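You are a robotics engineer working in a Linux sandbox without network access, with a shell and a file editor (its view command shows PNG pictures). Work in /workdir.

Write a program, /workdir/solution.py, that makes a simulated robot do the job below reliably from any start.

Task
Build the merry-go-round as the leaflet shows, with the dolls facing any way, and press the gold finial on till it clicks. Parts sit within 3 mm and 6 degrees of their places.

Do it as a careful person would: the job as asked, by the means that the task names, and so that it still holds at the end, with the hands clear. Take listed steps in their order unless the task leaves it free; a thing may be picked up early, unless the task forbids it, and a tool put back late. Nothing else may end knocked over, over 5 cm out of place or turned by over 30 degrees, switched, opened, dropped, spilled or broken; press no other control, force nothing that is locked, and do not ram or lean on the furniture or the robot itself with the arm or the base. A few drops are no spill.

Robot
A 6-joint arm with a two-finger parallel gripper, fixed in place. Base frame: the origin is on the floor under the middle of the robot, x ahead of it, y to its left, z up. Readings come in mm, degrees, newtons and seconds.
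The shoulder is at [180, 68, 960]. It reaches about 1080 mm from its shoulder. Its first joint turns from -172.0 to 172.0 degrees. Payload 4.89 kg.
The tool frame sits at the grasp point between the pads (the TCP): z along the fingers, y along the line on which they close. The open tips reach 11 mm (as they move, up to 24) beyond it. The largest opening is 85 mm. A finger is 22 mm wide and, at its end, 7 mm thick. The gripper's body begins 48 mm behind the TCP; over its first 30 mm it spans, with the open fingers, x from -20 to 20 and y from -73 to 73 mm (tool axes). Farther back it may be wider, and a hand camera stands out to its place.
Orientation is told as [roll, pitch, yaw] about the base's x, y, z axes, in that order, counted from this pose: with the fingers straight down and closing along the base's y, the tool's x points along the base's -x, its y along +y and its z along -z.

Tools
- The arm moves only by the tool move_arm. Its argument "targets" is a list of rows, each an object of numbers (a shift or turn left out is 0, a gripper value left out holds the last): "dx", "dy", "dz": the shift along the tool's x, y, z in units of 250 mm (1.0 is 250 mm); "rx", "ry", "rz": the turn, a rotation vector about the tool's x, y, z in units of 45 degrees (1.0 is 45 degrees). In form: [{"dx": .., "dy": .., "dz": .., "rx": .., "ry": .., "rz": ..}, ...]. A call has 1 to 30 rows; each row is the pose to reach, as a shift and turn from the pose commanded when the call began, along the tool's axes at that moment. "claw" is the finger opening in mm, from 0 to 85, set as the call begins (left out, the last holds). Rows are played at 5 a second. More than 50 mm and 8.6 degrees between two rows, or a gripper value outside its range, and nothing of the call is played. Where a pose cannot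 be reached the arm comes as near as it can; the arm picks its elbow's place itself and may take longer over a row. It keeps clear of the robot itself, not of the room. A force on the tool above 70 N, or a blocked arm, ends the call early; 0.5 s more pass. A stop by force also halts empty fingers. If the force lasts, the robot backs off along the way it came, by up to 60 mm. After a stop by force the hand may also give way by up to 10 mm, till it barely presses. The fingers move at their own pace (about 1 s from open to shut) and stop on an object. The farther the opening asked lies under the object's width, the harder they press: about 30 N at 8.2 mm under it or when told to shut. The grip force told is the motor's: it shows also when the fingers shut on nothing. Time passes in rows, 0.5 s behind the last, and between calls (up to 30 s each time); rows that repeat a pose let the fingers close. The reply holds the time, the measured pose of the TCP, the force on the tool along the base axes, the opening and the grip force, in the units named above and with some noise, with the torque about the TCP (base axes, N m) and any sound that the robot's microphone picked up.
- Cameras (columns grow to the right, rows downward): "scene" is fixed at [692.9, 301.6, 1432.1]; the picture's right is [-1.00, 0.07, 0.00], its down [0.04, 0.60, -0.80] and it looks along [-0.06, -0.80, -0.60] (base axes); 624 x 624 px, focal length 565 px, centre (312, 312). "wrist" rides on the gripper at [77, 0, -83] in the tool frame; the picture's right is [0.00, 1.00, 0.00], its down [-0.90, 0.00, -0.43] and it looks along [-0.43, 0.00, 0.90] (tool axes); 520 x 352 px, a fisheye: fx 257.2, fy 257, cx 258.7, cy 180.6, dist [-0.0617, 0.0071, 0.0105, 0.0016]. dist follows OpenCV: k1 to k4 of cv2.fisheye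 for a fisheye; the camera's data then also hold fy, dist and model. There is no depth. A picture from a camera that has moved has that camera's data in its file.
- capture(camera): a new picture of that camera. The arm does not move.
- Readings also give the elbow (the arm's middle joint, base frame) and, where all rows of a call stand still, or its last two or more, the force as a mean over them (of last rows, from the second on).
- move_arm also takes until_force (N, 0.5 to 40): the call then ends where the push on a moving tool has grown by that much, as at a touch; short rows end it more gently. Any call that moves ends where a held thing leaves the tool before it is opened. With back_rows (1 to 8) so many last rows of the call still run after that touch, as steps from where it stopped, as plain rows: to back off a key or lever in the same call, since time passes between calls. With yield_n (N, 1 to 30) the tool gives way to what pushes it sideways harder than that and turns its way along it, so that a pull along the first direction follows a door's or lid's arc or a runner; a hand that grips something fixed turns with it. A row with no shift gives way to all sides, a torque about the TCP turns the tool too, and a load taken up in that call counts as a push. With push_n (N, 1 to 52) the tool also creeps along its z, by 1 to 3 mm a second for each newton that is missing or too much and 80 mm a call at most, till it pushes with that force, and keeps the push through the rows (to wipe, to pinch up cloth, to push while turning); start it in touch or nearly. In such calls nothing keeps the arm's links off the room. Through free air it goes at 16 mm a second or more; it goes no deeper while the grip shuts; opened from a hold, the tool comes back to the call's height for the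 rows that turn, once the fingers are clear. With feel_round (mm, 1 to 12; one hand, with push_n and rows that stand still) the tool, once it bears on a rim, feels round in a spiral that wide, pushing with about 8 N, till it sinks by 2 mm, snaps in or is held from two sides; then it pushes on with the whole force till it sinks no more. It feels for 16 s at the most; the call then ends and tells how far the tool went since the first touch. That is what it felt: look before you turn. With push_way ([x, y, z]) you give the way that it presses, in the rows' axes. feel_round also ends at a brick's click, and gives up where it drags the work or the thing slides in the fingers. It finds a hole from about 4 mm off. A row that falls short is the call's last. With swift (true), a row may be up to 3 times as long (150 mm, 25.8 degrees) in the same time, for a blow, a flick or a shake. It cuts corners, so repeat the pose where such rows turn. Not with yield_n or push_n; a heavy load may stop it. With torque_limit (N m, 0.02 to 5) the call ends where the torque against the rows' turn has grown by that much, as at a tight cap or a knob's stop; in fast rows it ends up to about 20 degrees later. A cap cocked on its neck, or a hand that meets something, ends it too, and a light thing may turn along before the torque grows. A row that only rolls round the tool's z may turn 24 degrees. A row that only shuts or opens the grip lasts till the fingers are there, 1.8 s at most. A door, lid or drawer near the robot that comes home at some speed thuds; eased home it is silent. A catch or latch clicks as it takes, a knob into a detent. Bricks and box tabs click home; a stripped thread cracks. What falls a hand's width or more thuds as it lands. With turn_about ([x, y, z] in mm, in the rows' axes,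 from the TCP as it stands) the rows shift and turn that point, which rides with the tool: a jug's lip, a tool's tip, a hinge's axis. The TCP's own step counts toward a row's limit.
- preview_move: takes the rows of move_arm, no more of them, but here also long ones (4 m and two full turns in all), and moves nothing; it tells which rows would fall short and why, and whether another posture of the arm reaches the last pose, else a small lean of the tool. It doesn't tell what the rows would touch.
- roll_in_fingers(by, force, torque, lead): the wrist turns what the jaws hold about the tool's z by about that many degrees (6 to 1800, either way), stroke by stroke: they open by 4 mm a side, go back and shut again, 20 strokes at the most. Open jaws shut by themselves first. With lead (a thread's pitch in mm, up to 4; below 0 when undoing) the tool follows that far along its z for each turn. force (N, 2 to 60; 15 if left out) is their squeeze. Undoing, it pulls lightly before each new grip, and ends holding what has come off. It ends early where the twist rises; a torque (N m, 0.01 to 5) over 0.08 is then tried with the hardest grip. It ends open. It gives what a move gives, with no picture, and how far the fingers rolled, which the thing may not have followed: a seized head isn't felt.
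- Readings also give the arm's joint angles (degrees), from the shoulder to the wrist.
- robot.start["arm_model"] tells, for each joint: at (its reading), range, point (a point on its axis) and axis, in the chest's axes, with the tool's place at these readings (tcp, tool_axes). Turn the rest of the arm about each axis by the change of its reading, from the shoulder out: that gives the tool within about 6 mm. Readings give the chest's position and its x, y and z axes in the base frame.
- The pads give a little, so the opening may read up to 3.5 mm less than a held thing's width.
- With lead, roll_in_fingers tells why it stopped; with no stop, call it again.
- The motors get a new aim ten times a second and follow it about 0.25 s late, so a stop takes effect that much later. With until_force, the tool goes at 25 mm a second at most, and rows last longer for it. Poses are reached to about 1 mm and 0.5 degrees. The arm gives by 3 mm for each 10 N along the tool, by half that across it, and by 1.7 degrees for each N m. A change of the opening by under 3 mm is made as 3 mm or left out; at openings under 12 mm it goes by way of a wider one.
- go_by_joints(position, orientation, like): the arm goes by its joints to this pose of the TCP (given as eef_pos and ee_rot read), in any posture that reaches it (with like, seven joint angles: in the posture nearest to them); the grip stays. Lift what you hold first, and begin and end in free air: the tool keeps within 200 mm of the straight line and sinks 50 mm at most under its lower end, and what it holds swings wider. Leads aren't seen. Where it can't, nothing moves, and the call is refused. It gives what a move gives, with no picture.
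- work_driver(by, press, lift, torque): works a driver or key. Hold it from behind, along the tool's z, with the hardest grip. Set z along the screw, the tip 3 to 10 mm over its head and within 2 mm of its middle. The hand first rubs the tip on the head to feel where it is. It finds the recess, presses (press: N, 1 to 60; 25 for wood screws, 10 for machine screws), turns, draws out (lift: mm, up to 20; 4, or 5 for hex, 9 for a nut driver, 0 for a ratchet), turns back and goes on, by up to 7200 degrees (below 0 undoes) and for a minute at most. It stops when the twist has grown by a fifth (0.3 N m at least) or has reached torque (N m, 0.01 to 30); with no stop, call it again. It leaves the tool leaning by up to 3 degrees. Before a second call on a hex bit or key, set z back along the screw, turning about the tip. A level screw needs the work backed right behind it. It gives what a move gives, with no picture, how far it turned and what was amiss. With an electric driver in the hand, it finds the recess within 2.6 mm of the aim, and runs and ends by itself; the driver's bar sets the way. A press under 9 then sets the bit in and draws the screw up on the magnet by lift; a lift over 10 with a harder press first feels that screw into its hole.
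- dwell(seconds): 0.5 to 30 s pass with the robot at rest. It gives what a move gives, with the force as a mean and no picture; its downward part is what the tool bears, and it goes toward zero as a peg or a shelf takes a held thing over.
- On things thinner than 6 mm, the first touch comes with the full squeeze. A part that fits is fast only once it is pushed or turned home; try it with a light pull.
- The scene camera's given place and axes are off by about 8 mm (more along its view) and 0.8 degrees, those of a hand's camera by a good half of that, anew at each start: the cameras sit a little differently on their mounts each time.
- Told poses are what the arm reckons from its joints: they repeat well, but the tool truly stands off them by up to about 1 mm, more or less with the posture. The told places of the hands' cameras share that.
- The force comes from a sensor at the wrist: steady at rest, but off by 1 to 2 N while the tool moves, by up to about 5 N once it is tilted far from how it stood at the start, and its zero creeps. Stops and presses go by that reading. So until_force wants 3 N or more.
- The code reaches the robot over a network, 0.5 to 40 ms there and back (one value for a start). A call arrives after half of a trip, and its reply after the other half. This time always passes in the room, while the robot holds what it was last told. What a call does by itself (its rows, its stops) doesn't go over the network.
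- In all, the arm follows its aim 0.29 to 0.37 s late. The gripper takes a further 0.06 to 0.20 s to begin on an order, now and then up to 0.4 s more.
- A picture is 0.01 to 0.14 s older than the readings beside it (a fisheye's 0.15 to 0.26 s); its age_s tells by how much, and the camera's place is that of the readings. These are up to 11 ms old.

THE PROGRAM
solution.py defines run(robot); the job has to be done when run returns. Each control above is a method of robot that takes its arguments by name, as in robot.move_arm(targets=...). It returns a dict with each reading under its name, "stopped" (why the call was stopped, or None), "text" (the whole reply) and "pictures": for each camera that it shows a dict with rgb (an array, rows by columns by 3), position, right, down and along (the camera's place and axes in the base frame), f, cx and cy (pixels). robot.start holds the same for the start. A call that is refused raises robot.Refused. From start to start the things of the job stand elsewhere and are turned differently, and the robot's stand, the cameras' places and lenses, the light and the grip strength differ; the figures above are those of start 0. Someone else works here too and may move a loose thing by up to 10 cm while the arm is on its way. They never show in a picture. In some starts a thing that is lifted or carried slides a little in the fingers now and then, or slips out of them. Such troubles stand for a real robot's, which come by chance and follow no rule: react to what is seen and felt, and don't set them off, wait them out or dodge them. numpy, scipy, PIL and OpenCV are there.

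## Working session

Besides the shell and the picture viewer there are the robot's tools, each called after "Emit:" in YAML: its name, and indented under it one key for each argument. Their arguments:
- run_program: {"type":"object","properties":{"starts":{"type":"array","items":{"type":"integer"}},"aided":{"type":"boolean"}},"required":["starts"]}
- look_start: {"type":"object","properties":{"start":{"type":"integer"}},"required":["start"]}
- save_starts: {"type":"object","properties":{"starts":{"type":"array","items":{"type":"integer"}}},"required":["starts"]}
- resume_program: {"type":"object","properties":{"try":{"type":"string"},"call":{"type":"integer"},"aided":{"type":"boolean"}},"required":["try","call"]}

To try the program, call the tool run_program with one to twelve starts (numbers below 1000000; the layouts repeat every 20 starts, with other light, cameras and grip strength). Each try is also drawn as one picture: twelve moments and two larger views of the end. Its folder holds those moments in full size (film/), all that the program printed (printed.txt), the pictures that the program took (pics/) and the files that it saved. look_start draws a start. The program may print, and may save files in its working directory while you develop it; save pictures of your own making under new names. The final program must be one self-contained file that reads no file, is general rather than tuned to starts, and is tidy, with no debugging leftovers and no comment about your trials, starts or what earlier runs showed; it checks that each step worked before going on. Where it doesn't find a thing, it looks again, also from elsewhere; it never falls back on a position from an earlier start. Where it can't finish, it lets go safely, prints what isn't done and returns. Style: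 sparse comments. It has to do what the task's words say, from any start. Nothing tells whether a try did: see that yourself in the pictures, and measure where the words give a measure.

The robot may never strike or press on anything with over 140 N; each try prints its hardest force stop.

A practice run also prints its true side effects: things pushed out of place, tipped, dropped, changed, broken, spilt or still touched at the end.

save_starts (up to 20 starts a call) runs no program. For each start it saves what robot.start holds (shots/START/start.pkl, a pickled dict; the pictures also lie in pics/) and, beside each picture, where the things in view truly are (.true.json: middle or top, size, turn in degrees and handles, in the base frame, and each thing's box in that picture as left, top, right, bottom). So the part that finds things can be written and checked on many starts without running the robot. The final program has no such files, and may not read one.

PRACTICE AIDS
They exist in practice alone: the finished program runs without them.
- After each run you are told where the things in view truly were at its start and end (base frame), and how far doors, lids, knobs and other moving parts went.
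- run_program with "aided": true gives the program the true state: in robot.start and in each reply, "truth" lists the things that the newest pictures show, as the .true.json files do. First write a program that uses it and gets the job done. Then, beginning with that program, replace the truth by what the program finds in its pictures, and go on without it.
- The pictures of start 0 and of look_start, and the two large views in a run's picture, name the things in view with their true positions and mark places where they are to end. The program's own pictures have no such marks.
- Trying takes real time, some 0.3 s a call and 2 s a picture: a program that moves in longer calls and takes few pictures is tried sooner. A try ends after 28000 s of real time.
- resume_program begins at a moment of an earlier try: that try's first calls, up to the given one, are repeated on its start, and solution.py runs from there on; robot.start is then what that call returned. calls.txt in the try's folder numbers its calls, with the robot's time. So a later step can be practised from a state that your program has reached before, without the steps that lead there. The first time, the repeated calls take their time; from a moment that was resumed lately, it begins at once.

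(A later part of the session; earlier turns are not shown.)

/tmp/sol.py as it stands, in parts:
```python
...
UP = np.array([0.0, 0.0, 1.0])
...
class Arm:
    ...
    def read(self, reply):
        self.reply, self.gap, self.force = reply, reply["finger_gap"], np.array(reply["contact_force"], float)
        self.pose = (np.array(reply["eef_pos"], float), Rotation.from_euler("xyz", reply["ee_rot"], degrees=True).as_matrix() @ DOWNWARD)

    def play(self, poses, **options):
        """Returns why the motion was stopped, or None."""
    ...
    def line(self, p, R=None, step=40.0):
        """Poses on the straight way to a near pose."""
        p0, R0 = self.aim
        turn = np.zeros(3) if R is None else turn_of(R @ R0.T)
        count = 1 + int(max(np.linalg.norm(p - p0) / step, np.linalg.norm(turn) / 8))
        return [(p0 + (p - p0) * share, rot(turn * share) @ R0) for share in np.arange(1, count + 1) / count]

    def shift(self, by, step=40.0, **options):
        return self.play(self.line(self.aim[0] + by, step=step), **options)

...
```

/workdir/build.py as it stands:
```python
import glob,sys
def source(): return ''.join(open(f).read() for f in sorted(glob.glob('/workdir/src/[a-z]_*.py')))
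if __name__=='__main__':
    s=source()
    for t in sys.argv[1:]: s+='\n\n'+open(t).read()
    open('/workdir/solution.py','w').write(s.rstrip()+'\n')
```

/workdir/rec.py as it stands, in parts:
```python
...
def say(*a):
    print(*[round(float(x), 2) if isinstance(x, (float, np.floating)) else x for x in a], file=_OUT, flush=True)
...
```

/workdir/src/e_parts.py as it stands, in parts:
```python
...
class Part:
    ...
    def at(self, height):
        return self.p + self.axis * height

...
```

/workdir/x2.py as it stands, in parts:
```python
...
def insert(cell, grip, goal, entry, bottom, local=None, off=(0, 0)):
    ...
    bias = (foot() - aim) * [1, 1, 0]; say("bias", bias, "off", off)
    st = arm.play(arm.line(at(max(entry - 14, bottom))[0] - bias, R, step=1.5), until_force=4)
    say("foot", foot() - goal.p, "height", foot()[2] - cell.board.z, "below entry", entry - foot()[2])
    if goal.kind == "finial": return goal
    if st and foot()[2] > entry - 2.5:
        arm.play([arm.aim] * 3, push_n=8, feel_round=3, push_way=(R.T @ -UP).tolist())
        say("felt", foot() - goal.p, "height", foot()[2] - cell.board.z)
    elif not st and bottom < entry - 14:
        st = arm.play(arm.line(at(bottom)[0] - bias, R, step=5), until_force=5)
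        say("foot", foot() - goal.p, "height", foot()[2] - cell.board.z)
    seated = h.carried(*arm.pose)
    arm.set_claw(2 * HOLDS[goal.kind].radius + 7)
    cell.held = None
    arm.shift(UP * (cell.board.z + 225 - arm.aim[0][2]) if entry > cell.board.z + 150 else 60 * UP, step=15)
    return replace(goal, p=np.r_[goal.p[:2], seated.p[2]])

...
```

```bash
cd /workdir && cat src/h_arm.py src/i_grip.py src/j_cell.py
```

```text
# ---------------------------------------------------------------- the arm

WRIST_BACK, LINK_RADIUS = 242.0, 58.0


def yaw_of(R):
    return np.degrees(np.arctan2(-R[..., 0, 1], R[..., 1, 1]))


class Chain:
    """The arm's joints: which poses it reaches, and where its links are then."""

    def __init__(self, start):
        model = start["arm_model"]
        origin, axes = np.array(start["chest position"]), np.array(start["chest axes"]).T
        used = np.linalg.norm(model["axis"], axis=1) > 0.5
        self.rest, self.limits = np.array(model["at"])[used], np.array(model["range"])[used]
        self.points = np.array(model["point"])[used] @ axes.T + origin
        self.axes = unit(np.array(model["axis"])[used]) @ axes.T
        self.tcp, self.tool = axes @ model["tcp"] + origin, axes @ np.array(model["tool_axes"]).T

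    def forward(self, q):
        R, t = np.tile(np.eye(3), (len(q), 1, 1)), np.zeros((len(q), 3))
        points, axes = [], []
        for j in range(6):
            points.append(R @ self.points[j] + t)
            axes.append(R @ self.axes[j])
            turn = rot(axes[j] * (q[:, j:j + 1] - self.rest[j]))
            R, t = turn @ R, np.einsum("nij,nj->ni", turn, t - points[j]) + points[j]
        return R @ self.tcp + t, R @ self.tool, np.stack(points, 1), np.stack(axes, 1)

    def solve(self, poses):
        """For each pose: the joint angles, the degrees left to the nearest limit (below 0 if out of reach), the links."""
        p, R = np.array([pose[0] for pose in poses]), np.array([pose[1] for pose in poses])
        q = np.tile(self.rest, (len(p), 1))
        swivel = wrap(bearing((p - WRIST_BACK * R[:, :, 2] - self.points[0]).T) - bearing(self.tcp - self.points[0]))
        q[:, 0] += swivel
        q[:, 5] += swivel - yaw_of(R) + yaw_of(self.tool)
        for _ in range(14):
            at, turned, points, axes = self.forward(q)
            error = np.c_[(p - at) / 300, np.radians(turn_of(R @ turned.transpose(0, 2, 1)))]
            J = np.concatenate([np.cross(axes, at[:, None] - points) / 300, axes], 2)
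            step = np.degrees(np.linalg.solve(J @ J.transpose(0, 2, 1) + 1e-4 * np.eye(6), J @ error[..., None])[..., 0])
            q += step / np.maximum(1, np.abs(step).max(1, keepdims=True) / 25)
            q[:, 2] = np.maximum(q[:, 2], 4)
        q[:, 5] = wrap(q[:, 5])
        spare = np.minimum(q - self.limits[:, 0], self.limits[:, 1] - q).min(1)
        spare = np.minimum(spare, 78 - np.abs(np.abs(q[:, 4]) - 90)) - 8
        wrist = p - WRIST_BACK * R[:, :, 2]
        spare = np.minimum(spare, (np.linalg.norm((wrist - self.points[0])[:, :2], axis=1) - 270) / 3)
        forearm = [points[:, 3] + share * (points[:, 2] - points[:, 3]) for share in (0, 0.15, 0.3, 0.5)]
        links = np.stack([wrist, (wrist + points[:, 4]) / 2, points[:, 4], (points[:, 4] + points[:, 3]) / 2] + forearm, 1)
        return q, np.where(np.linalg.norm(error, axis=1) < 0.004, spare, -1.0), links


class Arm:
    """Plays poses as rows and keeps the pose last commanded."""

    def __init__(self, robot):
        self.robot, self.chain = robot, Chain(robot.start)
        self.read(robot.start)
        self.aim, self.claw = self.pose, self.gap

    def read(self, reply):
        self.reply, self.gap, self.force = reply, reply["finger_gap"], np.array(reply["contact_force"], float)
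        self.pose = (np.array(reply["eef_pos"], float), Rotation.from_euler("xyz", reply["ee_rot"], degrees=True).as_matrix() @ DOWNWARD)

    def play(self, poses, **options):
        """Returns why the motion was stopped, or None."""
        self.claw = options.get("claw", self.claw)
        for first in range(0, len(poses), 30):
            p0, R0 = self.aim
            rows = [dict(zip(("dx", "dy", "dz", "rx", "ry", "rz"), np.r_[R0.T @ (p - p0) / 250, turn_of(R0.T @ R) / 45].tolist()))
                    for p, R in poses[first:first + 30]]
            try:
                self.read(self.robot.move_arm(targets=rows, **options))
            except self.robot.Refused as refusal:
                raise Trouble(f"the arm refused a move: {refusal}")
            self.aim = poses[first:first + 30][-1]
            stopped = self.reply["stopped"]
            if stopped or np.linalg.norm(self.aim[0] - self.pose[0]) > 4 or "push_n" in options or "yield_n" in options:
                self.aim = self.pose
            if stopped:
                return stopped
        return None

    def line(self, p, R=None, step=40.0):
        """Poses on the straight way to a near pose."""
        p0, R0 = self.aim
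        turn = np.zeros(3) if R is None else turn_of(R @ R0.T)
        count = 1 + int(max(np.linalg.norm(p - p0) / step, np.linalg.norm(turn) / 8))
        return [(p0 + (p - p0) * share, rot(turn * share) @ R0) for share in np.arange(1, count + 1) / count]

    def shift(self, by, step=40.0, **options):
        return self.play(self.line(self.aim[0] + by, step=step), **options)

    def set_claw(self, opening):
        self.play([self.aim], claw=float(np.clip(opening, 0, 85)))
        for _ in range(3):
            before = self.gap
            self.play([self.aim])
            if abs(self.gap - before) < 0.3:
                break

    def sweep(self, start, end, level=False):
        """Poses from start to end, turned the way that the last joint allows.

        With level, the lean turns along with the yaw, which keeps a held part level; without, the wrist goes straighter.
        """
        (p0, R0), (p1, R1) = start, end
        q = self.chain.solve([start, end])[0]
        leans = [turn_of(swing(-UP, R[:, 2])) for R in (R0, R1)]
        yaws = [yaw_of(rot(-lean) @ R) for lean, R in zip(leans, (R0, R1))]
        rolled = (q[1, 0] - q[1, 5]) - (q[0, 0] - q[0, 5])
        yaw = rolled + wrap(yaws[1] - yaws[0] - rolled)
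        change = rot(-UP * yaw * level) @ leans[1] - leans[0]
        count = 1 + int(max(np.linalg.norm(p1 - p0) / 42, np.hypot(yaw, np.linalg.norm(change)) / 7.5))
        while True:
            poses = [(p0 + (p1 - p0) * t, rot(rot(UP * yaw * t * level) @ (leans[0] + change * t)) @ attitude(yaws[0] + yaw * t))
                     for t in np.linspace(0, 1, count + 1)]
            if max(np.linalg.norm(turn_of(a[1].T @ b[1])) for a, b in zip(poses, poses[1:])) < 8.2:
                return poses
            count += 1


def distance_to(points, posts, board):
    """How near points come to the posts or the floor."""
    nearest = (points[:, 2] - board.floor(points)).min()
    low, high = points.min(0), points.max(0)
    posts = posts[(posts[:, 3] > low[2] - 30) & (np.maximum(low[:2] - posts[:, :2], posts[:, :2] - high[:2]).max(1) < posts[:, 2] + 30 + LINK_RADIUS)]
    if len(posts):
        points = points[points[:, 2] < posts[:, 3].max() + 30]
        side = np.hypot(points[:, :1] - posts[:, 0], points[:, 1:2] - posts[:, 1]) - posts[:, 2]
        nearest = min(nearest, np.hypot(side.clip(0), (points[:, 2:] - posts[:, 3]).clip(0)).min())
    return nearest


def gap_beside(points, posts, board):
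    """The sideways room that points have; none if they touch the floor."""
    if (points[:, 2] - board.floor(points)).min() < 0.4:
        return -1.0
    posts = posts[(posts[:, 3] > points[:, 2].min() - 0.4) & (np.linalg.norm(posts[:, :2] - points[0, :2], axis=1) < posts[:, 2] + 130)]
    side = np.hypot(points[:, :1] - posts[:, 0], points[:, 1:2] - posts[:, 1]) - posts[:, 2]
    return np.where(points[:, 2:] < posts[:, 3] + 0.4, side, 30.0).min(initial=30.0)


def body_room(pose, body, links, posts, board):
    return min(distance_to(body @ pose[1].T + pose[0], posts, board), distance_to(links - UP * LINK_RADIUS, posts + [0, 0, LINK_RADIUS, 0], board) + 4)


# ---------------------------------------------------------------- choosing grips

@dataclass
class Hold:
    """How a kind is gripped: on this radius between two heights, the pads no lower than lowest, by leans in order of liking."""
    radius: float
    zone: tuple
    lowest: float
    leans: tuple


ANY_LEAN = (0, 15, -15, 30, 45, -30, 54, -40, -50, 62)
HOLDS = {
    "ring": Hold(20, (1, 8), 1.0, (54, 58, -40)),
    "deck": Hold(15, (17, 32), 17.2, (50, 55, -40)),
    "column": Hold(15, (15, 50), 12, (45, 52, 40, 60, -40, -50)),
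    "red tub": Hold(20, (9, 22), 9, ANY_LEAN),
    "blue tub": Hold(20, (9, 22), 9, ANY_LEAN),
    "yellow doll": Hold(11, (13, 25), 13, ANY_LEAN),
    "green doll": Hold(11, (13, 25), 13, ANY_LEAN),
    "pole": Hold(5, (35, 65), 35, ANY_LEAN),
    "canopy": Hold(15, (38, 50), 38.2, ANY_LEAN),
    "collar": Hold(13.5, (1, 10), 1.0, ANY_LEAN),
    "finial": Hold(13.3, (8, 15), 0.0, (72, 64, 78, 55, 45, -45, -55)),
}


@dataclass
class Grip:
    """A planned grip: the tool's poses at both ends, the opening to come with and the part in the tool's frame."""
    pick: tuple
    place: tuple
    opening: float
    held: Part
    cost: float


def seat_in_pads(kind, lean, down, drop):
    """Where the part's foot lies in the tool's frame; the pads end at most drop under the zone's middle, along down."""
    hold = HOLDS[kind]
    tip, axis = tip_reach(2 * hold.radius), attitude(0, lean)[2]
    middle = np.mean(hold.zone)
    x, z = np.meshgrid(np.arange(-16, 16.1, 0.5), np.arange(tip - 30, tip + 4, 0.5))
    spots = np.stack([x.ravel(), 0 * x.ravel(), z.ravel()], 1)
    corners = np.array([[-11, 0, tip], [11, 0, tip]])[:, None] - spots
    allowed = ((corners @ -axis).max(0) <= middle - hold.lowest) & ((corners @ down).max(0) <= drop)
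    line = spots[:, None] + (np.linspace(*hold.zone, 15) - middle)[:, None] * axis
    depth = np.minimum(11 - np.abs(line[..., 0]), np.minimum(tip - line[..., 2], line[..., 2] - tip + 36))
    merit = np.sqrt(depth.clip(0, 9)).mean(1) * allowed
    return (spots[merit.argmax()] - middle * axis, merit.max()) if merit.max() > 0.5 else (None, 0.0)


def tool_for(held, goal):
    R = goal.R @ held.R.T
    return goal.p - R @ held.p, R


def pose_costs(chain, poses, openings, width, posts, board):
    """For each pose: (cost, opening, joint angles); the cost is infinite where the hand doesn't fit."""
    out = []
    for pose, q, spare, links in zip(poses, *chain.solve(poses)):
        best = (np.inf, openings[0], q)
        for opening in openings if spare > 0 else ():
            fingers, body = hand_points(opening, width)
            beside = gap_beside(fingers @ pose[1].T + pose[0], posts, board)
            room = body_room(pose, body, links, posts, board) if beside > 1.5 else 0.0
            if room > 3.5:
                cost = 30 * np.exp(-beside / 3) + 30 * np.exp(-room / 7) + 8 * np.exp(-spare / 8) + 0.3 * (openings[0] - opening)
                best = min(best, (cost, opening, q), key=lambda entry: entry[0])
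                if beside > (opening - width) / 2 - 2:
                    break
        out.append(best)
    return out


def plan_grip(chain, part, goal, leans, posts_now, posts_then, ground):
    """The best way to take a part and to set it upright at a goal, or None."""
    hold, board = HOLDS[part.kind], ground.board
    width, period = 2 * hold.radius, part.shape.period
    ends = [part]
    if part.shape.reversible:
        ends.append(replace(part, p=part.at(part.shape.height), R=part.R @ rot([180, 0, 0])))
    best = None
    for end in (end for end in ends if end.axis[2] > -0.5):
        frame = rot(UP * bearing(end.axis)) @ rot([0, angle_between(end.axis, UP), 0])
        lying = end.axis[2] < 0.5
        for rank, lean in enumerate(leans):
            if best and best.cost < 2.0 * rank + 8:
                break
            picks, helds = [], []
            for spin in (0, 180) if lying else range(0, 360, 10):
                R = frame @ rot(UP * spin) @ attitude(0, lean)
                if R[2, 2] > -0.3:
                    continue
                centre = end.at(np.mean(hold.zone))
                sides = centre + np.outer([-1, 1], R[:, 1]) * (hold.radius + 7)
                drop = (sides[:, 2] - np.maximum(ground.level(sides), ground.level(centre) if lying else -np.inf)).min() - 1.0
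                foot, merit = seat_in_pads(part.kind, lean, -R[2], drop)
                if foot is not None:
                    picks.append((end.p - R @ foot, R))
                    helds.append((end.within(*picks[-1]), merit))
            if not picks:
                continue
            costs = pose_costs(chain, picks, (width + 18, width + 10), width, posts_now, board)
            totals = [cost + 25 * abs(pick[1][2, 1]) - 3 * merit for (cost, _, _), pick, (_, merit) in zip(costs, picks, helds)]
            known = {}
            for i in np.argsort(totals)[:10]:
                if np.isinf(totals[i]):
                    break
                held = helds[i][0] if period else replace(helds[i][0], R=attitude(0, lean).T)
                key = i if period else tuple(held.p.round(1))
                if key not in known:
                    places = [tool_for(held, replace(goal, R=goal.R @ rot(UP * turn))) for turn in np.arange(0, 360, period or 10)]
                    known[key] = list(zip(places, pose_costs(chain, places, (width + 7,), width, posts_then, board)))
                for place, (cost, _, q) in known[key]:
                    total = totals[i] + cost + 2.0 * rank + abs(q[5] - costs[i][2][5]) / 60 + 9
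                    if total < (best.cost if best else np.inf):
                        best = Grip(picks[i], place, costs[i][1], held, total)
    return best


# ---------------------------------------------------------------- looking and moving

# Camera places (u, v, height) over the board with the tool's yaw from the board's and its lean.
SURVEY = ((-330, -90, 312, 90, 10), (-170, -60, 332, 0, 30), (0, -130, 342, 90, 0), (0, -20, 330, 90, -15),
          (170, -60, 332, 180, 30), (330, -90, 312, 90, 10), (250, -50, 292, 35, -15))


class Cell:
    """The robot with what it knows of the table."""

    def __init__(self, robot):
        self.robot, self.arm = robot, Arm(robot)
        wrist, (p, R) = View(robot.start["pictures"]["wrist"]), self.arm.pose
        self.camera = (R.T @ (wrist.told_p - p), R.T @ wrist.told_R)
        self.mount, self.grey, self.board = np.zeros(6), np.full(3, 110.0), None
        self.views, self.loose, self.built, self.held = [], [], [], None
        self.fixtures = self.rack = np.zeros((0, 4))

    def look(self):
        picture = self.robot.capture(camera="wrist")["pictures"]["wrist"]
        told = View(picture)
        R = told.told_R @ self.camera[1].T
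        view = View(picture, self.mount, (told.told_p - R @ self.camera[0], R), self.arm.gap)
        view.balance(self.board, self.grey)
        self.grey = view.grey
        if self.held is None:
            self.views = self.views[-14:] + [view]
        return view

    def posts(self, without=None, extra=()):
        parts = [part for part in self.loose + self.built + list(extra) if part is not without]
        return np.vstack([self.fixtures, self.rack] + [posts_of(part) for part in parts])

    def ground(self):
        return Ground(self.board, self.built)

    def camera_pose(self, eye, yaw, lean):
        R = attitude(yaw, lean)
        return eye - R @ self.camera[0], R

    def route(self, pose, opening):
        """Legs up, across and down to a pose, as low as keeps clear of everything."""
        start, posts = self.arm.aim, self.posts()
        fingers, body = hand_points(round(opening), round(min(opening, self.arm.gap)))
        cloud = np.vstack([fingers[::3], body[::2]] + ([self.held.world(skin)[::2] for skin in self.held.shape.skins] if self.held else []))
        for height in min(start[0][2], pose[0][2]) + np.arange(0, 400, 18):
            ends = [(np.r_[p[:2], max(p[2], height)], R) for p, R in (start, pose)]
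            for level in (True, False) if self.held else (False,):
                across = self.arm.sweep(*ends, level)
                _, spare, links = self.arm.chain.solve(across)
                needed = 6.0 if len(across) < 3 else 11.0
                if spare[1:].min() > -0.9 and all(body_room(step, cloud, link, posts, self.board) > needed for step, link in zip(across, links)):
                    return ends[0][0], across[1:]
        raise Trouble("no free way to the next pose")

    def travel(self, pose, claw=None):
        arm = self.arm
        options = {} if claw is None else {"claw": claw}
        top, across = self.route(pose, max(arm.gap, claw or 0))
        if top[2] > arm.aim[0][2] + 0.5:
            self.check(arm.play(arm.line(top, step=35)))
        if across[-1][0][2] > pose[0][2] + 0.5:
            self.check(arm.play(across, **options))
            across, options = arm.line(*pose, step=30), {}
        self.check(arm.play(across + [pose], **options))

    def check(self, stopped):
        if stopped:
            raise Trouble(f"a move was stopped: {stopped}")

    def touch_board(self, spot):
        """The board's height as the shut fingertips feel it."""
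        arm = self.arm
        self.travel((spot + UP * (tip_reach(0) + 14), attitude(self.board.yaw + 90)), claw=0)
        arm.set_claw(0)
        if not arm.shift(-22 * UP, step=1.5, until_force=4):
            raise Trouble("the board was not felt")
        height = arm.pose[0][2] - tip_reach(0)
        arm.shift(40 * UP)
        return height

    def free_spots(self, radius, near):
        """Places on the board with this much room round them, the nearest first."""
        u, v = np.meshgrid(np.arange(-380.0, 381, 10), np.arange(-130.0, 111, 10))
        spots, posts = self.board.world(np.stack([u, v, 0 * u], -1).reshape(-1, 3)), self.posts()
        room = (np.linalg.norm(spots[:, None, :2] - posts[:, :2], axis=-1) - posts[:, 2]).min(1)
        order = np.argsort(np.linalg.norm(spots - near, axis=1) + 30 * (radius - room).clip(0))
        return spots[order]

    def survey(self):
        scene = View(self.robot.start["pictures"]["scene"])
        self.board = board_in_scene(scene)
        arm = self.arm
        self.check(arm.shift(UP * max(self.board.z + 330 - arm.aim[0][2], 0), claw=85))
        for u, v, height, yaw, lean in SURVEY:
            pose = self.camera_pose(self.board.world([u, v, height]), self.board.yaw + yaw, lean)
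            self.check(arm.play(arm.sweep(arm.aim, pose)[1:] + [pose]))
            self.look()
        self.mount, self.board, _, _ = calibrate(self.views, self.board)
        for view in self.views + [scene]:
            view.balance(self.board, self.grey)
        self.fixtures = np.vstack([leaflet_posts(self.board, find_leaflet(self.views + [scene], self.board)[0]), cloth_posts(self.views, self.board)])
        self.loose = find_parts(KIT, self.views, self.board, [], self.fixtures)
        self.rack = rack_posts([part for part in self.loose if part.kind == "pole"])
        height = self.touch_board(self.free_spots(45, self.board.world([0, -100, 0]))[0])
        say("board", self.board.x, "felt", height)
        self.mount, self.board, _, _ = calibrate(self.views, self.board, height)
        say("mount", self.mount)
        self.loose = [fit_loose(part, showing(self.views, part.middle), Ground(self.board), self.loose) for part in self.loose]
        self.built = [part for part in self.loose if part.kind == "plinth"]
        self.loose = [part for part in self.loose if part.kind != "plinth"]
```

```bash
cd /workdir && cat src/d_board.py src/g_find.py; cat rec.py replay.py dry.py
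```

```text
# ---------------------------------------------------------------- the board

BOARD_HALF = np.array([430.0, 170.0])
BOARD_THICK = 8.0
GRID_STEP = np.array([49.78, 49.35])


class Board:
    """The grey project board: u runs along it, v away from the robot."""

    def __init__(self, x):
        self.x = np.array(x, float)
        self.centre, self.z, self.yaw = self.x[:3], self.x[2], self.x[3]
        self.axes = rot(UP * self.yaw)

    def world(self, local):
        return np.asarray(local, float) @ self.axes.T + self.centre

    def local(self, points):
        return (points - self.centre) @ self.axes

    def inset(self, points):
        """How far points lie inside the board's edge."""
        return (BOARD_HALF - np.abs(self.local(points)[..., :2])).min(-1)

    def floor(self, points):
        return np.where(self.inset(points) > 0, self.z, self.z - BOARD_THICK)


def outline_score(views, x, margin):
    along, across = np.linspace(-0.95, 0.95, 30), np.linspace(-0.9, 0.9, 20)
    edge = np.array([(a, s, 0, s) for s in (-1, 1) for a in along] + [(s, a, s, 0) for s in (-1, 1) for a in across])
    offsets = np.array([0.3, 0.65, 1.0, -0.3, -0.65, -1.0])[:, None, None] * margin
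    flat = edge[:, :2] * BOARD_HALF + offsets * edge[:, 2:]
    points = Board(x).world(np.concatenate([flat, 0 * flat[..., :1]], -1))
    total = 0.0
    for view in views:
        uv = view.project(points)
        green = view.sample(view.colour("table"), uv)
        total += ((green[:3] - green[3:]) * view.shows(uv).all(0)).mean()
    return total / len(views)


def fit_outline(views, x, margins):
    for margin in margins:
        start = x + np.vstack([np.zeros(4), np.diag([margin, margin, margin, margin / 8]) / 2])
        x = minimize(lambda y: -outline_score(views, y, margin), x, method="Nelder-Mead",
                     options=dict(initial_simplex=start, xatol=0.5, fatol=1e-3)).x
    return x, outline_score(views, x, margins[-1])


def board_in_scene(view):
    """A first estimate from the fixed camera, searched for round each teal patch."""
    count, _, stats, centres = cv2.connectedComponentsWithStats((view.colour("teal") > 0.5).astype(np.uint8))
    guesses = []
    for i in 1 + np.argsort(-stats[1:count, cv2.CC_STAT_AREA])[:3]:
        for z in np.arange(620.0, 900.0, 30.0):
            spot = view.on_level(centres[i], z + 15)
            for yaw in bearing(spot) - 90 + np.arange(-72.0, 73.0, 6.0):
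                for back in (0.0, 45.0):
                    x = np.r_[(spot - heading(yaw + 90) * back)[:2], z, yaw]
                    guesses.append((outline_score([view], x, 60), tuple(x)))
    fits = [fit_outline([view], np.array(x), (50, 25)) for _, x in sorted(guesses)[-6:]]
    x, score = max(fits, key=lambda fit: fit[1], default=(None, 0.0))
    return Board(x) if score > 0.35 else None


def grid_ridges(view, board, reach):
    """Points of the board's printed lines, with where the picture shows them."""
    between = np.array([0.28, 0.5, 0.72])
    cells = [(i, j + b, 0, 1) for i in range(-8, 9) for j in range(-3, 3) for b in between]
    cells += [(i + b, j, 1, 0) for i in range(-8, 8) for j in range(-3, 4) for b in between]
    cells = np.array(cells)
    local = np.c_[cells[:, :2] * GRID_STEP, np.zeros(len(cells))]
    tangent = np.c_[cells[:, 2:], np.zeros(len(cells))]
    normal = tangent[:, [1, 0, 2]]
    distance = np.linalg.norm(board.world(local) - view.p, axis=1)
    local, tangent, normal = (a[distance < 440] for a in (local, tangent, normal))
    steps = np.arange(-reach - 6, reach + 6.1, 0.5)
    strip = local[:, None, None] + normal[:, None, None] * steps[:, None] + tangent[:, None, None] * np.arange(-4.0, 5, 2)[:, None, None]
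    uv = view.project(board.world(strip))
    light = np.log(view.sample(view.rgb, uv, cv2.INTER_CUBIC).mean((1, 3)).clip(5))
    usable = view.shows(uv).all(1) & (view.sample(view.colour("grey"), uv).mean(1) > 0.5)
    usable = ndi.minimum_filter1d(usable, 21, axis=1, mode="constant")
    ridge = -ndi.gaussian_filter1d(light, 2.5, axis=1, order=2) * usable
    ridge *= np.abs(np.roll(light, 9, 1) - np.roll(light, -9, 1)) < 0.08
    rows, i = np.arange(len(local)), ridge[:, 1:-1].argmax(1) + 1
    a, b, c = ridge[rows, i - 1], ridge[rows, i], ridge[rows, i + 1]
    found = local + normal * (steps[i] + 0.25 * (a - c) / np.minimum(a - 2 * b + c, -1e-9))[:, None]
    at = view.project(board.world(found))
    across = unit(view.project(board.world(found + tangent)) - at)[:, ::-1] * [1, -1]
    keep = (b > 0.0012) & (a > 0) & (c > 0)
    return local[keep], at[keep], across[keep]


def calibrate(views, board, height=None):
    """Finds the hand camera's true mounting and the board's place from its grid."""
    x = np.r_[np.zeros(6), fit_outline(views, board.x, (40, 20))[0]]

    def level(y):
        return y if height is None else np.r_[y[:8], height, y[9]]

    for reach, scale in ((20, 4.0), (14, 2.0), (6, 0.7), (3, 0.3), (3, 0.3)):
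        seen = [grid_ridges(view, Board(x[6:]), reach) for view in views]

        def misfit(y):
            frame, out = Board(level(y)[6:]), [y[:6] / [30, 30, 30, 3, 3, 3]]
            for view, (local, at, across) in zip(views, seen):
                view.remount(y[:6])
                out.append(((view.project(frame.world(local)) - at) * across).sum(1))
            return np.concatenate(out)

        x = level(least_squares(misfit, x, loss="cauchy", f_scale=scale).x)
        errors = np.abs(misfit(x)[6:])
    return x[:6], Board(x[6:]), int((errors < 0.5).sum()), float(np.median(errors))




# ---------------------------------------------------------------- finding parts

KIT = {"plinth": 1, "canopy": 1, "deck": 1, "red tub": 2, "blue tub": 2, "column": 1, "green doll": 2,
       "yellow doll": 2, "finial": 1, "collar": 1, "ring": 1, "pole": 4}
CONVINCING, CERTAIN = 0.4, 0.7


class Ground:
    """What a part can rest on: the table, the board and the flat tops of the big parts."""

    def __init__(self, board, parts=()):
        self.board = board
        self.tops = [(part.p, part.shape.radius, part.at(part.shape.pieces[0][1][-1][1])[2])
                     for part in parts if part.kind in ("plinth", "deck")]

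    def level(self, points):
        z = self.board.floor(points)
        for centre, radius, top in self.tops:
            z = np.where(np.linalg.norm(points[..., :2] - centre[:2], axis=-1) < radius, np.maximum(z, top), z)
        return z

    def settle(self, part):
        skin = part.world(np.vstack(part.shape.skins))
        return replace(part, p=part.p + UP * (self.level(skin) - skin[:, 2]).max())

    def prior(self, part):
        """The pose in which a part of this stance would rest here."""
        middle, size = part.middle, max(part.shape.radius, part.shape.height / 2)
        uneven = np.ptp(self.level(middle + size * np.array([heading(a) for a in range(0, 360, 45)]))) > 1
        if part.stance == "lying":
            axis, slack = unit(part.axis * [1, 1, 0]), 10.0 if uneven or part.kind == "finial" else 2.0
            frame, spread = np.array([axis, np.cross(UP, axis), UP]).T, (10, 10, 1.5, 1, slack, 25)
        elif part.stance == "leaning":
            axis, frame, spread = self.leaning_axis(middle, part.shape.radius), np.eye(3), (10, 10, 1.5, 4, 4, 10)
        else:
            axis, frame, spread = UP, np.eye(3), (10, 10, 0.6, 0.6, 0.6, 10)
        R = swing(part.axis, axis) @ part.R
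        likely = replace(part, p=middle - axis * part.shape.height / 2, R=R)
        if part.stance == "upright":
            return replace(likely, p=np.r_[likely.p[:2], self.level(likely.p * [1, 1, 0])]), frame, np.array(spread)
        height = self.settle(part).middle[2] - middle[2]
        return replace(likely, p=likely.p + UP * height), frame, np.array(spread)

    def leaning_axis(self, middle, radius):
        local = self.board.local(middle)[:2]
        beyond = np.abs(local) - BOARD_HALF
        side = beyond.argmax()
        tilt = np.arctan2(BOARD_THICK, max(beyond[side] - 3, 0) + 0.93 * radius)
        return UP * np.cos(tilt) + self.board.axes[:, side] * np.sign(local[side]) * np.sin(tilt)


def guesses_at(kind, spot, lying, ground):
    shape = SHAPES[kind]

    def guess(axis, stance):
        return ground.settle(Part(kind, spot - axis * shape.height / 2, swing(UP, axis), stance=stance))

    if lying:
        return [guess(heading(a), "lying") for a in np.arange(0, 180 if shape.reversible else 360, 20 if kind == "pole" else 30)]
    inset = ground.board.inset(spot)
    found = []
    if not -shape.radius + 4 < inset < -4:
        found.append(Part(kind, np.r_[spot[:2], ground.level(spot)], np.eye(3), sunk=RACK_HEIGHT * (kind == "pole")))
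    if -shape.radius - 8 < inset < 4:
        found.append(guess(ground.leaning_axis(spot, shape.radius), "leaning"))
    return found


def spots_of(kind, lying, views, ground, cells, free):
    """The places where the views agree best on a part's colour."""
    shape = SHAPES[kind]
    body = shape.pieces[0][1][-1][1]
    heights = [shape.radius] if lying else [0.8 * body] if body < 30 else np.array([0.3, 0.6, 0.95]) * body
    colour = "red" if kind == "canopy" else shape.colour
    cells = cells * [1, 1, 0] + ground.level(cells)[..., None] * UP
    layers = [votes(views, colour, cells + UP * height) for height in heights]
    share = np.float32(np.mean([mean * ramp(weight, 0.05, 0.3) for mean, weight in layers], axis=0))
    step = np.linalg.norm((cells[0, 1] - cells[0, 0])[:2])
    extent = max(shape.radius, shape.height / 2) if lying else shape.radius
    span = np.arange(-int(extent / step) - 3, int(extent / step) + 4) * step
    distance = np.hypot(span, span[:, None])
    disc = ramp(distance, shape.radius + step / 2, shape.radius - step / 2)
    border = (distance > extent + step / 2) * (distance <= span[-1])
    match = cv2.filter2D(share, -1, np.float32(disc / disc.sum() - 0.8 * border / border.sum()))
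    if lying:
        match = ndi.gaussian_filter(match, shape.height / 8 / step)
    match *= free
    peaks = np.argwhere((match == ndi.maximum_filter(match, 2 * int(max(shape.radius, 12) / step) + 1)) & (match > 0.1))
    return [(match[i, j], cells[i, j], lying) for i, j in peaks]


def fit_loose(part, views, ground, others, reaches=(8, 6, 4, 3, 2)):
    if part.shape.radius > 30:
        part = refine(part, views, ground.prior, (20, 14, 8), others)
    if part.shape.marks:
        part = read_turn(part, views)
    part = refine(part, views, ground.prior, reaches, others)
    tilt = 90 - abs(90 - angle_between(part.axis, UP))
    stance = "upright" if tilt < 5 else "leaning" if tilt < 55 and part.stance == "leaning" else "lying"
    if stance != part.stance:
        part = refine(replace(part, stance=stance), views, ground.prior, reaches[-3:], others)
    return part


def showing(views, point, count=4):
    seen = [view for view in views if view.shows(view.project(point[None]))[0]]
    return sorted(seen, key=lambda view: np.linalg.norm(view.p - point))[:count]


def overlap(a, b):
    """Whether two parts claim the same room."""
    if min(a.shape.radius, b.shape.radius) < 30 < max(a.shape.radius, b.shape.radius):
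        big, small = (a, b) if a.shape.radius > 30 else (b, a)
        return big.kind == "canopy" and apart(big.p, small.middle) < big.shape.radius + 3
    lines = [np.array([part.at(h) for h in np.linspace(0.15, 0.85, 7) * part.shape.height]) for part in (a, b)]
    return np.linalg.norm(lines[0][:, None] - lines[1], axis=-1).min() < 0.75 * (a.shape.radius + b.shape.radius)


def find_parts(wanted, views, board, known, blocked, centre=None, reach=160.0):
    """Finds up to wanted[kind] parts beside the known ones, on the whole table or round a centre."""
    half = BOARD_HALF + 130 if centre is None else np.array([reach, reach])
    u, v = np.meshgrid(np.arange(-half[0], half[0], 3.0), np.arange(-half[1], half[1], 3.0))
    cells = np.stack([u, v, 0 * u], -1) @ board.axes.T + (board.centre if centre is None else centre)
    green = votes(views, "table", cells * [1, 1, 0] + (board.z - BOARD_THICK) * UP)[0]
    on_table = ndi.gaussian_filter(np.maximum(green, board.inset(cells) > 0), 8) > 0.35
    found = []
    for group in (("plinth", "canopy", "deck"), ("red tub", "blue tub", "collar", "green doll"), ("column", "yellow doll", "finial"), ("ring", "pole")):
        others = list(known) + found
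        ground = Ground(board, others if group[0] != "plinth" else ())
        free = on_table.copy()
        for x, y, radius, _ in np.vstack([blocked] + [posts_of(part) for part in others if part.kind not in ("plinth", "deck")]):
            free &= (cells[..., 0] - x) ** 2 + (cells[..., 1] - y) ** 2 > radius ** 2
        fits = []
        for kind in (kind for kind in group if wanted.get(kind)):
            stances = (False,) if SHAPES[kind].radius > 1.2 * SHAPES[kind].height else (False, True)
            spots = [spot for lying in stances for spot in spots_of(kind, lying, views, ground, cells, free)]
            tries = 0
            for _, spot, lying in sorted(spots, key=lambda entry: -entry[0]):
                sure = [fit for fit in fits if fit.score > CERTAIN]
                if tries > 9 + wanted[kind] or sum(fit.kind == kind for fit in sure) >= wanted[kind]:
                    break
                if not any(apart(fit.middle, spot) < max(fit.shape.radius + 5, 14) for fit in sure):
                    near, tries = showing(views, spot + 10 * UP), tries + 1
                    rough = [refine(guess, near[:2], ground.prior, (9, 5), others) for guess in guesses_at(kind, spot, lying, ground)]
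                    rough = sorted(rough, key=lambda fit: -fit.score)[:2]
                    fine = [fit_loose(guess, near, ground, others) for guess in rough]
                    fits += sorted(fine, key=lambda fit: -fit.score)[:1]
        for fit in sorted(fits, key=lambda fit: -fit.score):
            missing = wanted[fit.kind] > sum(part.kind == fit.kind for part in found)
            if missing and fit.score > CONVINCING and not any(overlap(fit, part) for part in list(known) + found):
                found.append(fit)
    return found
import pickle as _pickle, traceback as _tb, time as _time, re as _re
np.set_printoptions(precision=2, suppress=True, linewidth=200)
_LOG = []
_OUT = open("trace.txt", "w")
def say(*a):
    print(*[round(float(x), 2) if isinstance(x, (float, np.floating)) else x for x in a], file=_OUT, flush=True)
class _Rec:
    def __init__(s, robot):
        s._r = robot; s.Refused = robot.Refused; s.start = robot.start; s.n = 0; s.truth = robot.start.get("truth")
        _LOG.append(("start", {}, s._pack(robot.start)))
    def _pack(s, r):
        r = dict(r)
        r["pictures"] = {k: dict(v, rgb=cv2.imencode(".png", np.asarray(v["rgb"]))[1]) for k, v in (r.get("pictures") or {}).items()}
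        return r
    def __getattr__(s, name):
        def call(**k):
            s.n += 1
            try: r = getattr(s._r, name)(**k)
            except s.Refused as e:
                _LOG.append((name, k, str(e))); say(f"  #{s.n} {name} REFUSED", e); raise
            _LOG.append((name, k, s._pack(r)))
            if r.get("truth") is not None: s.truth = r["truth"]
            if name == "capture": say(f"  #{s.n} capture")
            else:
                extra = [l for l in r["text"].split("\n") if l.split(":")[0] not in ("time","eef_pos","ee_rot","contact_force","torque","finger_gap","gripper_force","joint angles","elbow","chest position","chest axes","joints allow a turn about the tool's z of","truth","mean force") and not l.startswith("stopped")]
                say(f"  #{s.n} t{r['time']} n{len(k.get('targets', []))}", {a: b for a, b in k.items() if a != "targets"} or "", r["eef_pos"], r["ee_rot"], "F", r["contact_force"], "g", r["finger_gap"], r["gripper_force"], (r["stopped"] or "").replace("the force on the tool changed by as much as was asked; the commanded pose now lies on the row's line, as far along as the tool got","TOUCH"), "MF%s" % r["mean force"] if "mean force" in r else "", extra or "", "")
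            return r
        return call
_run = run
def run(robot):
    r = _Rec(robot)
    try: _run(r)
    except Exception:
        say(_tb.format_exc()); print(_tb.format_exc()[-600:])
    finally:
        _pickle.dump(_LOG, open("replies.pkl", "wb"))
"""replay.py RUN [tails..] : runs the current source on a try's recorded replies (then dry: moves succeed, pictures blank)."""
import sys,pickle,build,os
import numpy as np, cv2
from scipy.spatial.transform import Rotation as Ro
np.set_printoptions(precision=2,suppress=True,linewidth=200)
class End(BaseException): pass
def unpack(r):
    r=dict(r); r['pictures']={k:dict(v,rgb=cv2.imdecode(v['rgb'],1)) for k,v in (r.get('pictures') or {}).items()}; return r
class Replay:
    class Refused(Exception): pass
    def __init__(s,run,upto=None,warn=True):
        s.log=pickle.load(open(f'/workdir/runs/{run}/replies.pkl','rb')); s.start=unpack(s.log[0][2]); s.n=0; s.upto=upto or len(s.log)-1; s.truth=s.start.get('truth'); s.warn=warn
    def __getattr__(s,name):
        def call(**k):
            s.n+=1
            if s.n>s.upto: raise End('end of record at %d %s'%(s.n,name))
            nm,kk,r=s.log[s.n]
            if nm!=name: raise End(f'diverged at {s.n}: {name} vs {nm}')
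            if name=='move_arm' and s.warn:
                a,b=k['targets'][-1],kk['targets'][-1]; d=max(abs(a[x]-b[x]) for x in a)
                if d>0.02: print('  (call',s.n,'differs by',round(d,3),')')
            if isinstance(r,str): raise s.Refused(r)
            if r.get('truth'): s.truth=r['truth']
            return unpack(r)
        return call
def load(*tails,quiet=False):
    g={'__name__':'sol'}
    g['say']=(lambda *a:None) if quiet else (lambda *a:print(*[round(float(x),2) if isinstance(x,(float,np.floating)) else x for x in a]))
    src=build.source()+''.join('\n\n'+open(t).read() for t in tails)
    open('/tmp/sol.py','w').write(src); exec(compile(src,'/tmp/sol.py','exec'),g); return g
def frames(e):
    tb=e.__traceback__; out={}
    while tb: out[tb.tb_frame.f_code.co_name]=tb.tb_frame.f_locals; tb=tb.tb_next
    return out
def upto(run,n=None,*tails,quiet=True):
    g=load(*tails,quiet=quiet); r=Replay(run,n,not quiet)
    try: g['run'](r)
    except BaseException as e:
        print('ended:',repr(e)); return g,frames(e),r
    return g,{},r
if __name__=='__main__':
    g=load(*sys.argv[2:])
    try: g['run'](Replay(sys.argv[1]))
    except End as e: print(e)
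"""dry.py RUN N tails: replay N calls, then let every move succeed (pictures repeat): finds crashes and planning dead ends."""
from replay import *
class Dry(Replay):
    def __getattr__(s,name):
        rec=Replay.__getattr__(s,name)
        def call(**k):
            if s.n<s.upto:
                r=rec(**k)
                if name=='capture': s.pic=r
                else: s.last=r; s.p=np.array(r['eef_pos']); s.R=Ro.from_euler('xyz',r['ee_rot'],degrees=True).as_matrix()@np.diag([-1.,1,-1])
                return r
            if name=='capture': return s.pic
            if name=='move_arm':
                prev=np.zeros(6)
                for t in k['targets']:
                    x=np.array([t[a] for a in('dx','dy','dz','rx','ry','rz')])*[250,250,250,45,45,45]
                    assert np.linalg.norm(x[:3]-prev[:3])<=50 and (Ro.from_rotvec(x[3:],degrees=True)*Ro.from_rotvec(prev[3:],degrees=True).inv()).magnitude()<np.radians(8.6),'row too long'; prev=x
                s.p=s.p+s.R@x[:3]; s.R=s.R@Ro.from_rotvec(x[3:],degrees=True).as_matrix()
            s.last=dict(s.last,eef_pos=s.p.tolist(),ee_rot=Ro.from_matrix(s.R@np.diag([-1.,1,-1])).as_euler('xyz',degrees=True).tolist(),stopped=None,finger_gap=k.get('claw',s.last['finger_gap']))
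            return s.last
        return call
g=load(*sys.argv[3:]); g['run'](Dry(sys.argv[1],int(sys.argv[2]),False))
```

```bash
cd /workdir && cut -c1-200 runs/009_start0/trace.txt | head -32; cat dev.py; ls runs/009_start0 runs/009_start0/pics
```

```text
  #1 t2.1 n1 {'claw': 85} [354.7, -246.4, 1091.2] [-0.1, 0.0, 0.0] F [-0.2, -0.2, 0.2] g 85.1 0.1  MF[0.04, -0.06, 0.0]  
  #2 t5.3 n13  [839.2, -229.9, 974.4] [0.0, 10.0, -44.2] F [-0.7, -0.2, 0.4] g 85.1 0.0    
  #3 capture
  #4 t8.9 n14  [686.3, -340.4, 978.9] [-0.2, 30.1, -134.4] F [0.0, -0.9, 0.0] g 85.1 0.1    
  #5 capture
  #6 t12.4 n14  [590.9, -448.7, 1016.8] [0.0, 0.2, -44.3] F [0.3, -0.1, 0.0] g 85.1 0.0    
  #7 capture
  #8 t14.1 n5  [683.3, -539.0, 1027.1] [-0.1, -14.8, -44.3] F [1.0, -0.4, -1.2] g 85.1 0.0    
  #9 capture
  #10 t17.6 n14  [485.6, -547.2, 979.4] [0.0, 30.1, 45.8] F [0.5, 0.8, -0.8] g 85.1 0.2    
  #11 capture
  #12 t21.2 n14  [377.7, -701.8, 974.1] [0.2, 9.9, -44.3] F [-0.9, 0.0, 0.3] g 85.1 0.1    
  #13 capture
  #14 t23.7 n9  [403.5, -723.9, 989.4] [0.1, -14.9, -99.1] F [0.8, -0.3, -0.8] g 85.1 0.1    
  #15 capture
  #16 t48.0 n10 {'claw': 0} [581.9, -392.2, 804.1] [0.0, -0.1, -45.1] F [0.3, -0.3, 0.1] g 0.0 24.4    
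  #17 t49.0 n2  [582.0, -392.7, 786.0] [0.0, 0.0, -45.2] F [0.0, -0.1, 0.0] g 0.0 24.1    
  #18 t49.9 n1 {'claw': 0.0} [582.0, -392.7, 786.2] [0.0, 0.0, -45.2] F [0.3, 0.0, 0.0] g 0.0 24.4  MF[0.24, 0.1, 0.14]  
  #19 t50.7 n1  [582.0, -392.7, 786.1] [0.0, 0.0, -45.2] F [0.3, 0.1, 0.2] g 0.0 24.5  MF[0.22, 0.12, 0.1]  
  #20 t53.8 n15 {'until_force': 4} [581.8, -392.6, 772.3] [0.0, 0.0, -45.2] F [0.2, 0.4, 0.0] g 0.0 24.4 stopped in row 13: TOUCH   
  #21 t54.9 n2  [581.9, -392.4, 812.7] [0.0, -0.1, -45.2] F [0.4, -0.1, -0.1] g 0.0 24.1    
board [ 638.45 -477.9   748.13 -135.07] felt 748.34
mount [ 2.73 -3.73 -0.7  -0.77  0.62 -0.32]
  #22 t62.1 n7 {'claw': 85} [670.4, -509.2, 966.3] [-0.1, 0.0, -45.2] F [0.3, 0.6, -0.7] g 85.1 0.1    
  #23 capture
  #24 t65.9 n15 {'claw': 85} [670.9, -509.4, 966.3] [0.0, 54.2, 45.0] F [0.9, 1.8, -0.9] g 85.1 0.1    
  #25 capture
  #26 t72.4 n29 {'claw': 85} [670.6, -510.2, 966.6] [0.2, 54.0, -134.6] F [-0.5, -1.2, -0.2] g 85.1 0.1    
  #27 capture
plinth upright p[ 670.8 -509.7  748.5] tilt0.2 yaw0.0 s0.87 [ 670.47 -509.34  926.51]
===== ring 27
  #28 t80.2 n30 {'claw': 85} [494.7, -847.9, 809.6] [-0.8, 54.3, 54.7] F [1.7, 2.2, -1.0] g 85.1 0.0    
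import build,pickle,json,glob,time
exec(compile(build.source(),'main','exec'))
np.set_printoptions(precision=2,suppress=True,linewidth=200)
STARTS=(0,1,3,4,8,11,12,14,16,18)
def truth(s): return json.load(open(f'shots/{s%20}/pics/000_scene.true.json'))['things']
def true_board(s):
    p=[o for o in truth(s) if o['name']=='canopy pole'][0]['centre']; return Board([p[0]-262,p[1]-283.3,748,-135])
def tool_of(r): return np.array(r['eef_pos'],float),Rotation.from_euler('xyz',r['ee_rot'],degrees=True).as_matrix()@DOWNWARD
def save(path,im): cv2.imwrite(path,np.clip(im,0,255).astype(np.uint8)[...,::-1])
_L={}
def log(s):
    if s not in _L: _L[s]=pickle.load(open(f'runs/005_start{s}/log.pkl','rb'))
    return _L[s]
def grid(ims,cols):
    h=max(i.shape[0] for i in ims);w=max(i.shape[1] for i in ims)
    ims=[np.pad(i,((0,h-i.shape[0]),(0,w-i.shape[1]),(0,0))) for i in ims]; ims+=[ims[0]*0]*(-len(ims)%cols)
    return np.vstack([np.hstack(ims[i:i+cols]) for i in range(0,len(ims),cols)])
def views_of(s,n=None,mount=np.zeros(6)): return [View(l['pic'],mount,tool_of(l['r']),l['r']['finger_gap']) for l in log(s)[:n]]
def scene_of(s): return View(pickle.load(open(f'shots/{s}/start.pkl','rb'))['pictures']['scene'])
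CAL=pickle.load(open('cal.pkl','rb'))
def calviews(s):
    m,x=CAL[s]; b=Board(x); vs=views_of(s,None,m); g=np.full(3,110.)
    for v in vs: v.balance(b,g); g=v.grey
    return vs,b
NAMES={'bearing ring':'ring','round deck':'deck','striped centre column':'column','yellow peg doll':'yellow doll','green peg doll':'green doll','canopy pole':'pole','striped canopy':'canopy','gold finial':'finial','blue collar':'collar'}
def true_parts(s):
    out=[]
    for o in truth(s):
        k=NAMES.get(o['name'],o['name']); R=rot(UP*o['yaw'])
        out.append((Part(k,np.array(o['centre'])-UP*SHAPES[k].height/2,R),o['tilt']))
    return out
def draw(v,parts,scale=4,box=None,size=None):
    if box is None:
        uv=v.project(np.vstack([p.world(np.vstack(p.shape.skins)) for p in parts])); box=np.r_[uv.min(0)-8,uv.max(0)+8]
    x0,y0,x1,y1=np.clip(np.round(box),0,[v.rgb.shape[1],v.rgb.shape[0]]*2).astype(int)
    if size: scale=size/max(x1-x0,y1-y0)
    im=cv2.resize(v.rgb[y0:y1,x0:x1],None,fx=scale,fy=scale,interpolation=cv2.INTER_CUBIC).clip(0,255).astype(np.uint8)
    for p in parts:
        for c,pts,uv,n in contour_points(v,p,3):
            for a in (uv-[x0,y0]+.5)*scale-.5: cv2.circle(im,tuple(np.round(a*16).astype(int).clip(-30000,30000).tolist()),20,(255,0,255) if c else (0,255,255),-1,cv2.LINE_AA,4)
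    return im
def sees(v,p,maxd=330):
    uv=v.project(p.middle[None]); return v.shows(uv)[0] and np.linalg.norm(p.middle-v.p)<maxd
import replay as _rp
def runviews(run,mount,board):
    """{call number: View} of a recorded try"""
    L=pickle.load(open(f'/workdir/runs/{run}/replies.pkl','rb')); st=_rp.unpack(L[0][2]); w=View(st['pictures']['wrist']); p,R=tool_of(st)
    cam=(R.T@(w.told_p-p),R.T@w.told_R); out={}; gap=85; g=np.full(3,110.)
    for n,(nm,k,r) in enumerate(L):
        if isinstance(r,str) or n==0: continue
        if nm!='capture': gap=r['finger_gap']; continue
        pic=_rp.unpack(r)['pictures'].get('wrist')
        if pic is None: continue
        t=View(pic); R=t.told_R@cam[1].T; v=View(pic,np.array(mount),(t.told_p-R@cam[0],R),gap); v.balance(board,g); g=v.grey; v.truth=r.get('truth'); out[n]=v
    return out
def runcal(run):
    import re
    t=open(f'/workdir/runs/{run}/trace.txt').read(); f=lambda s:np.array(s.split(),float)
    m=f(re.findall(r'^mount \[(.*?)\]',t,re.M)[-1]); bx=re.findall(r'^board \[(.*?)\] felt ([\d.]+)',t,re.M)[-1]; x=f(bx[0]); x[2]=float(bx[1]); b=Board(x)
    return runviews(run,m,b),b
runs/009_start0:
calls.txt
film
film.png
pics
printed.txt
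replies.pkl
solution.py
trace.txt

runs/009_start0/pics:
000_scene.json
000_scene.png
000_wrist.json
000_wrist.png
004_wrist.json
004_wrist.png
006_wrist.json
006_wrist.png
009_wrist.json
009_wrist.png
011_wrist.json
011_wrist.png
014_wrist.json
014_wrist.png
016_wrist.json
016_wrist.png
019_wrist.json
019_wrist.png
030_wrist.json
030_wrist.png
032_wrist.json
032_wrist.png
035_wrist.json
035_wrist.png
039_wrist.json
039_wrist.png
045_wrist.json
045_wrist.png
050_wrist.json
050_wrist.png
```

```bash
cd /workdir && python3 - <<'E'
s=open('x2.py').read()
s=s.replace('''        st = arm.play(arm.line(at(bottom)[0] - bias, R, step=5), until_force=5)
        say("foot", foot() - goal.p, "height", foot()[2] - cell.board.z)
''','''        pass
    if bottom < entry - 14 and foot()[2] < entry - 2:
        for k in range(4):
            if foot()[2] > goal.p[2] + 14:
                st = arm.shift(UP * (goal.p[2] + 12 - foot()[2]), step=5, until_force=10, yield_n=2.5)
                say("slid", foot() - goal.p, "height", foot()[2] - cell.board.z)
        st = arm.shift(UP * (bottom - foot()[2]), step=2, until_force=6)
        say("foot", foot() - goal.p, "height", foot()[2] - cell.board.z)
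''')
open('x2.py','w').write(s)
E
python3 build.py x2.py rec.py
```

```text
(no output)
```

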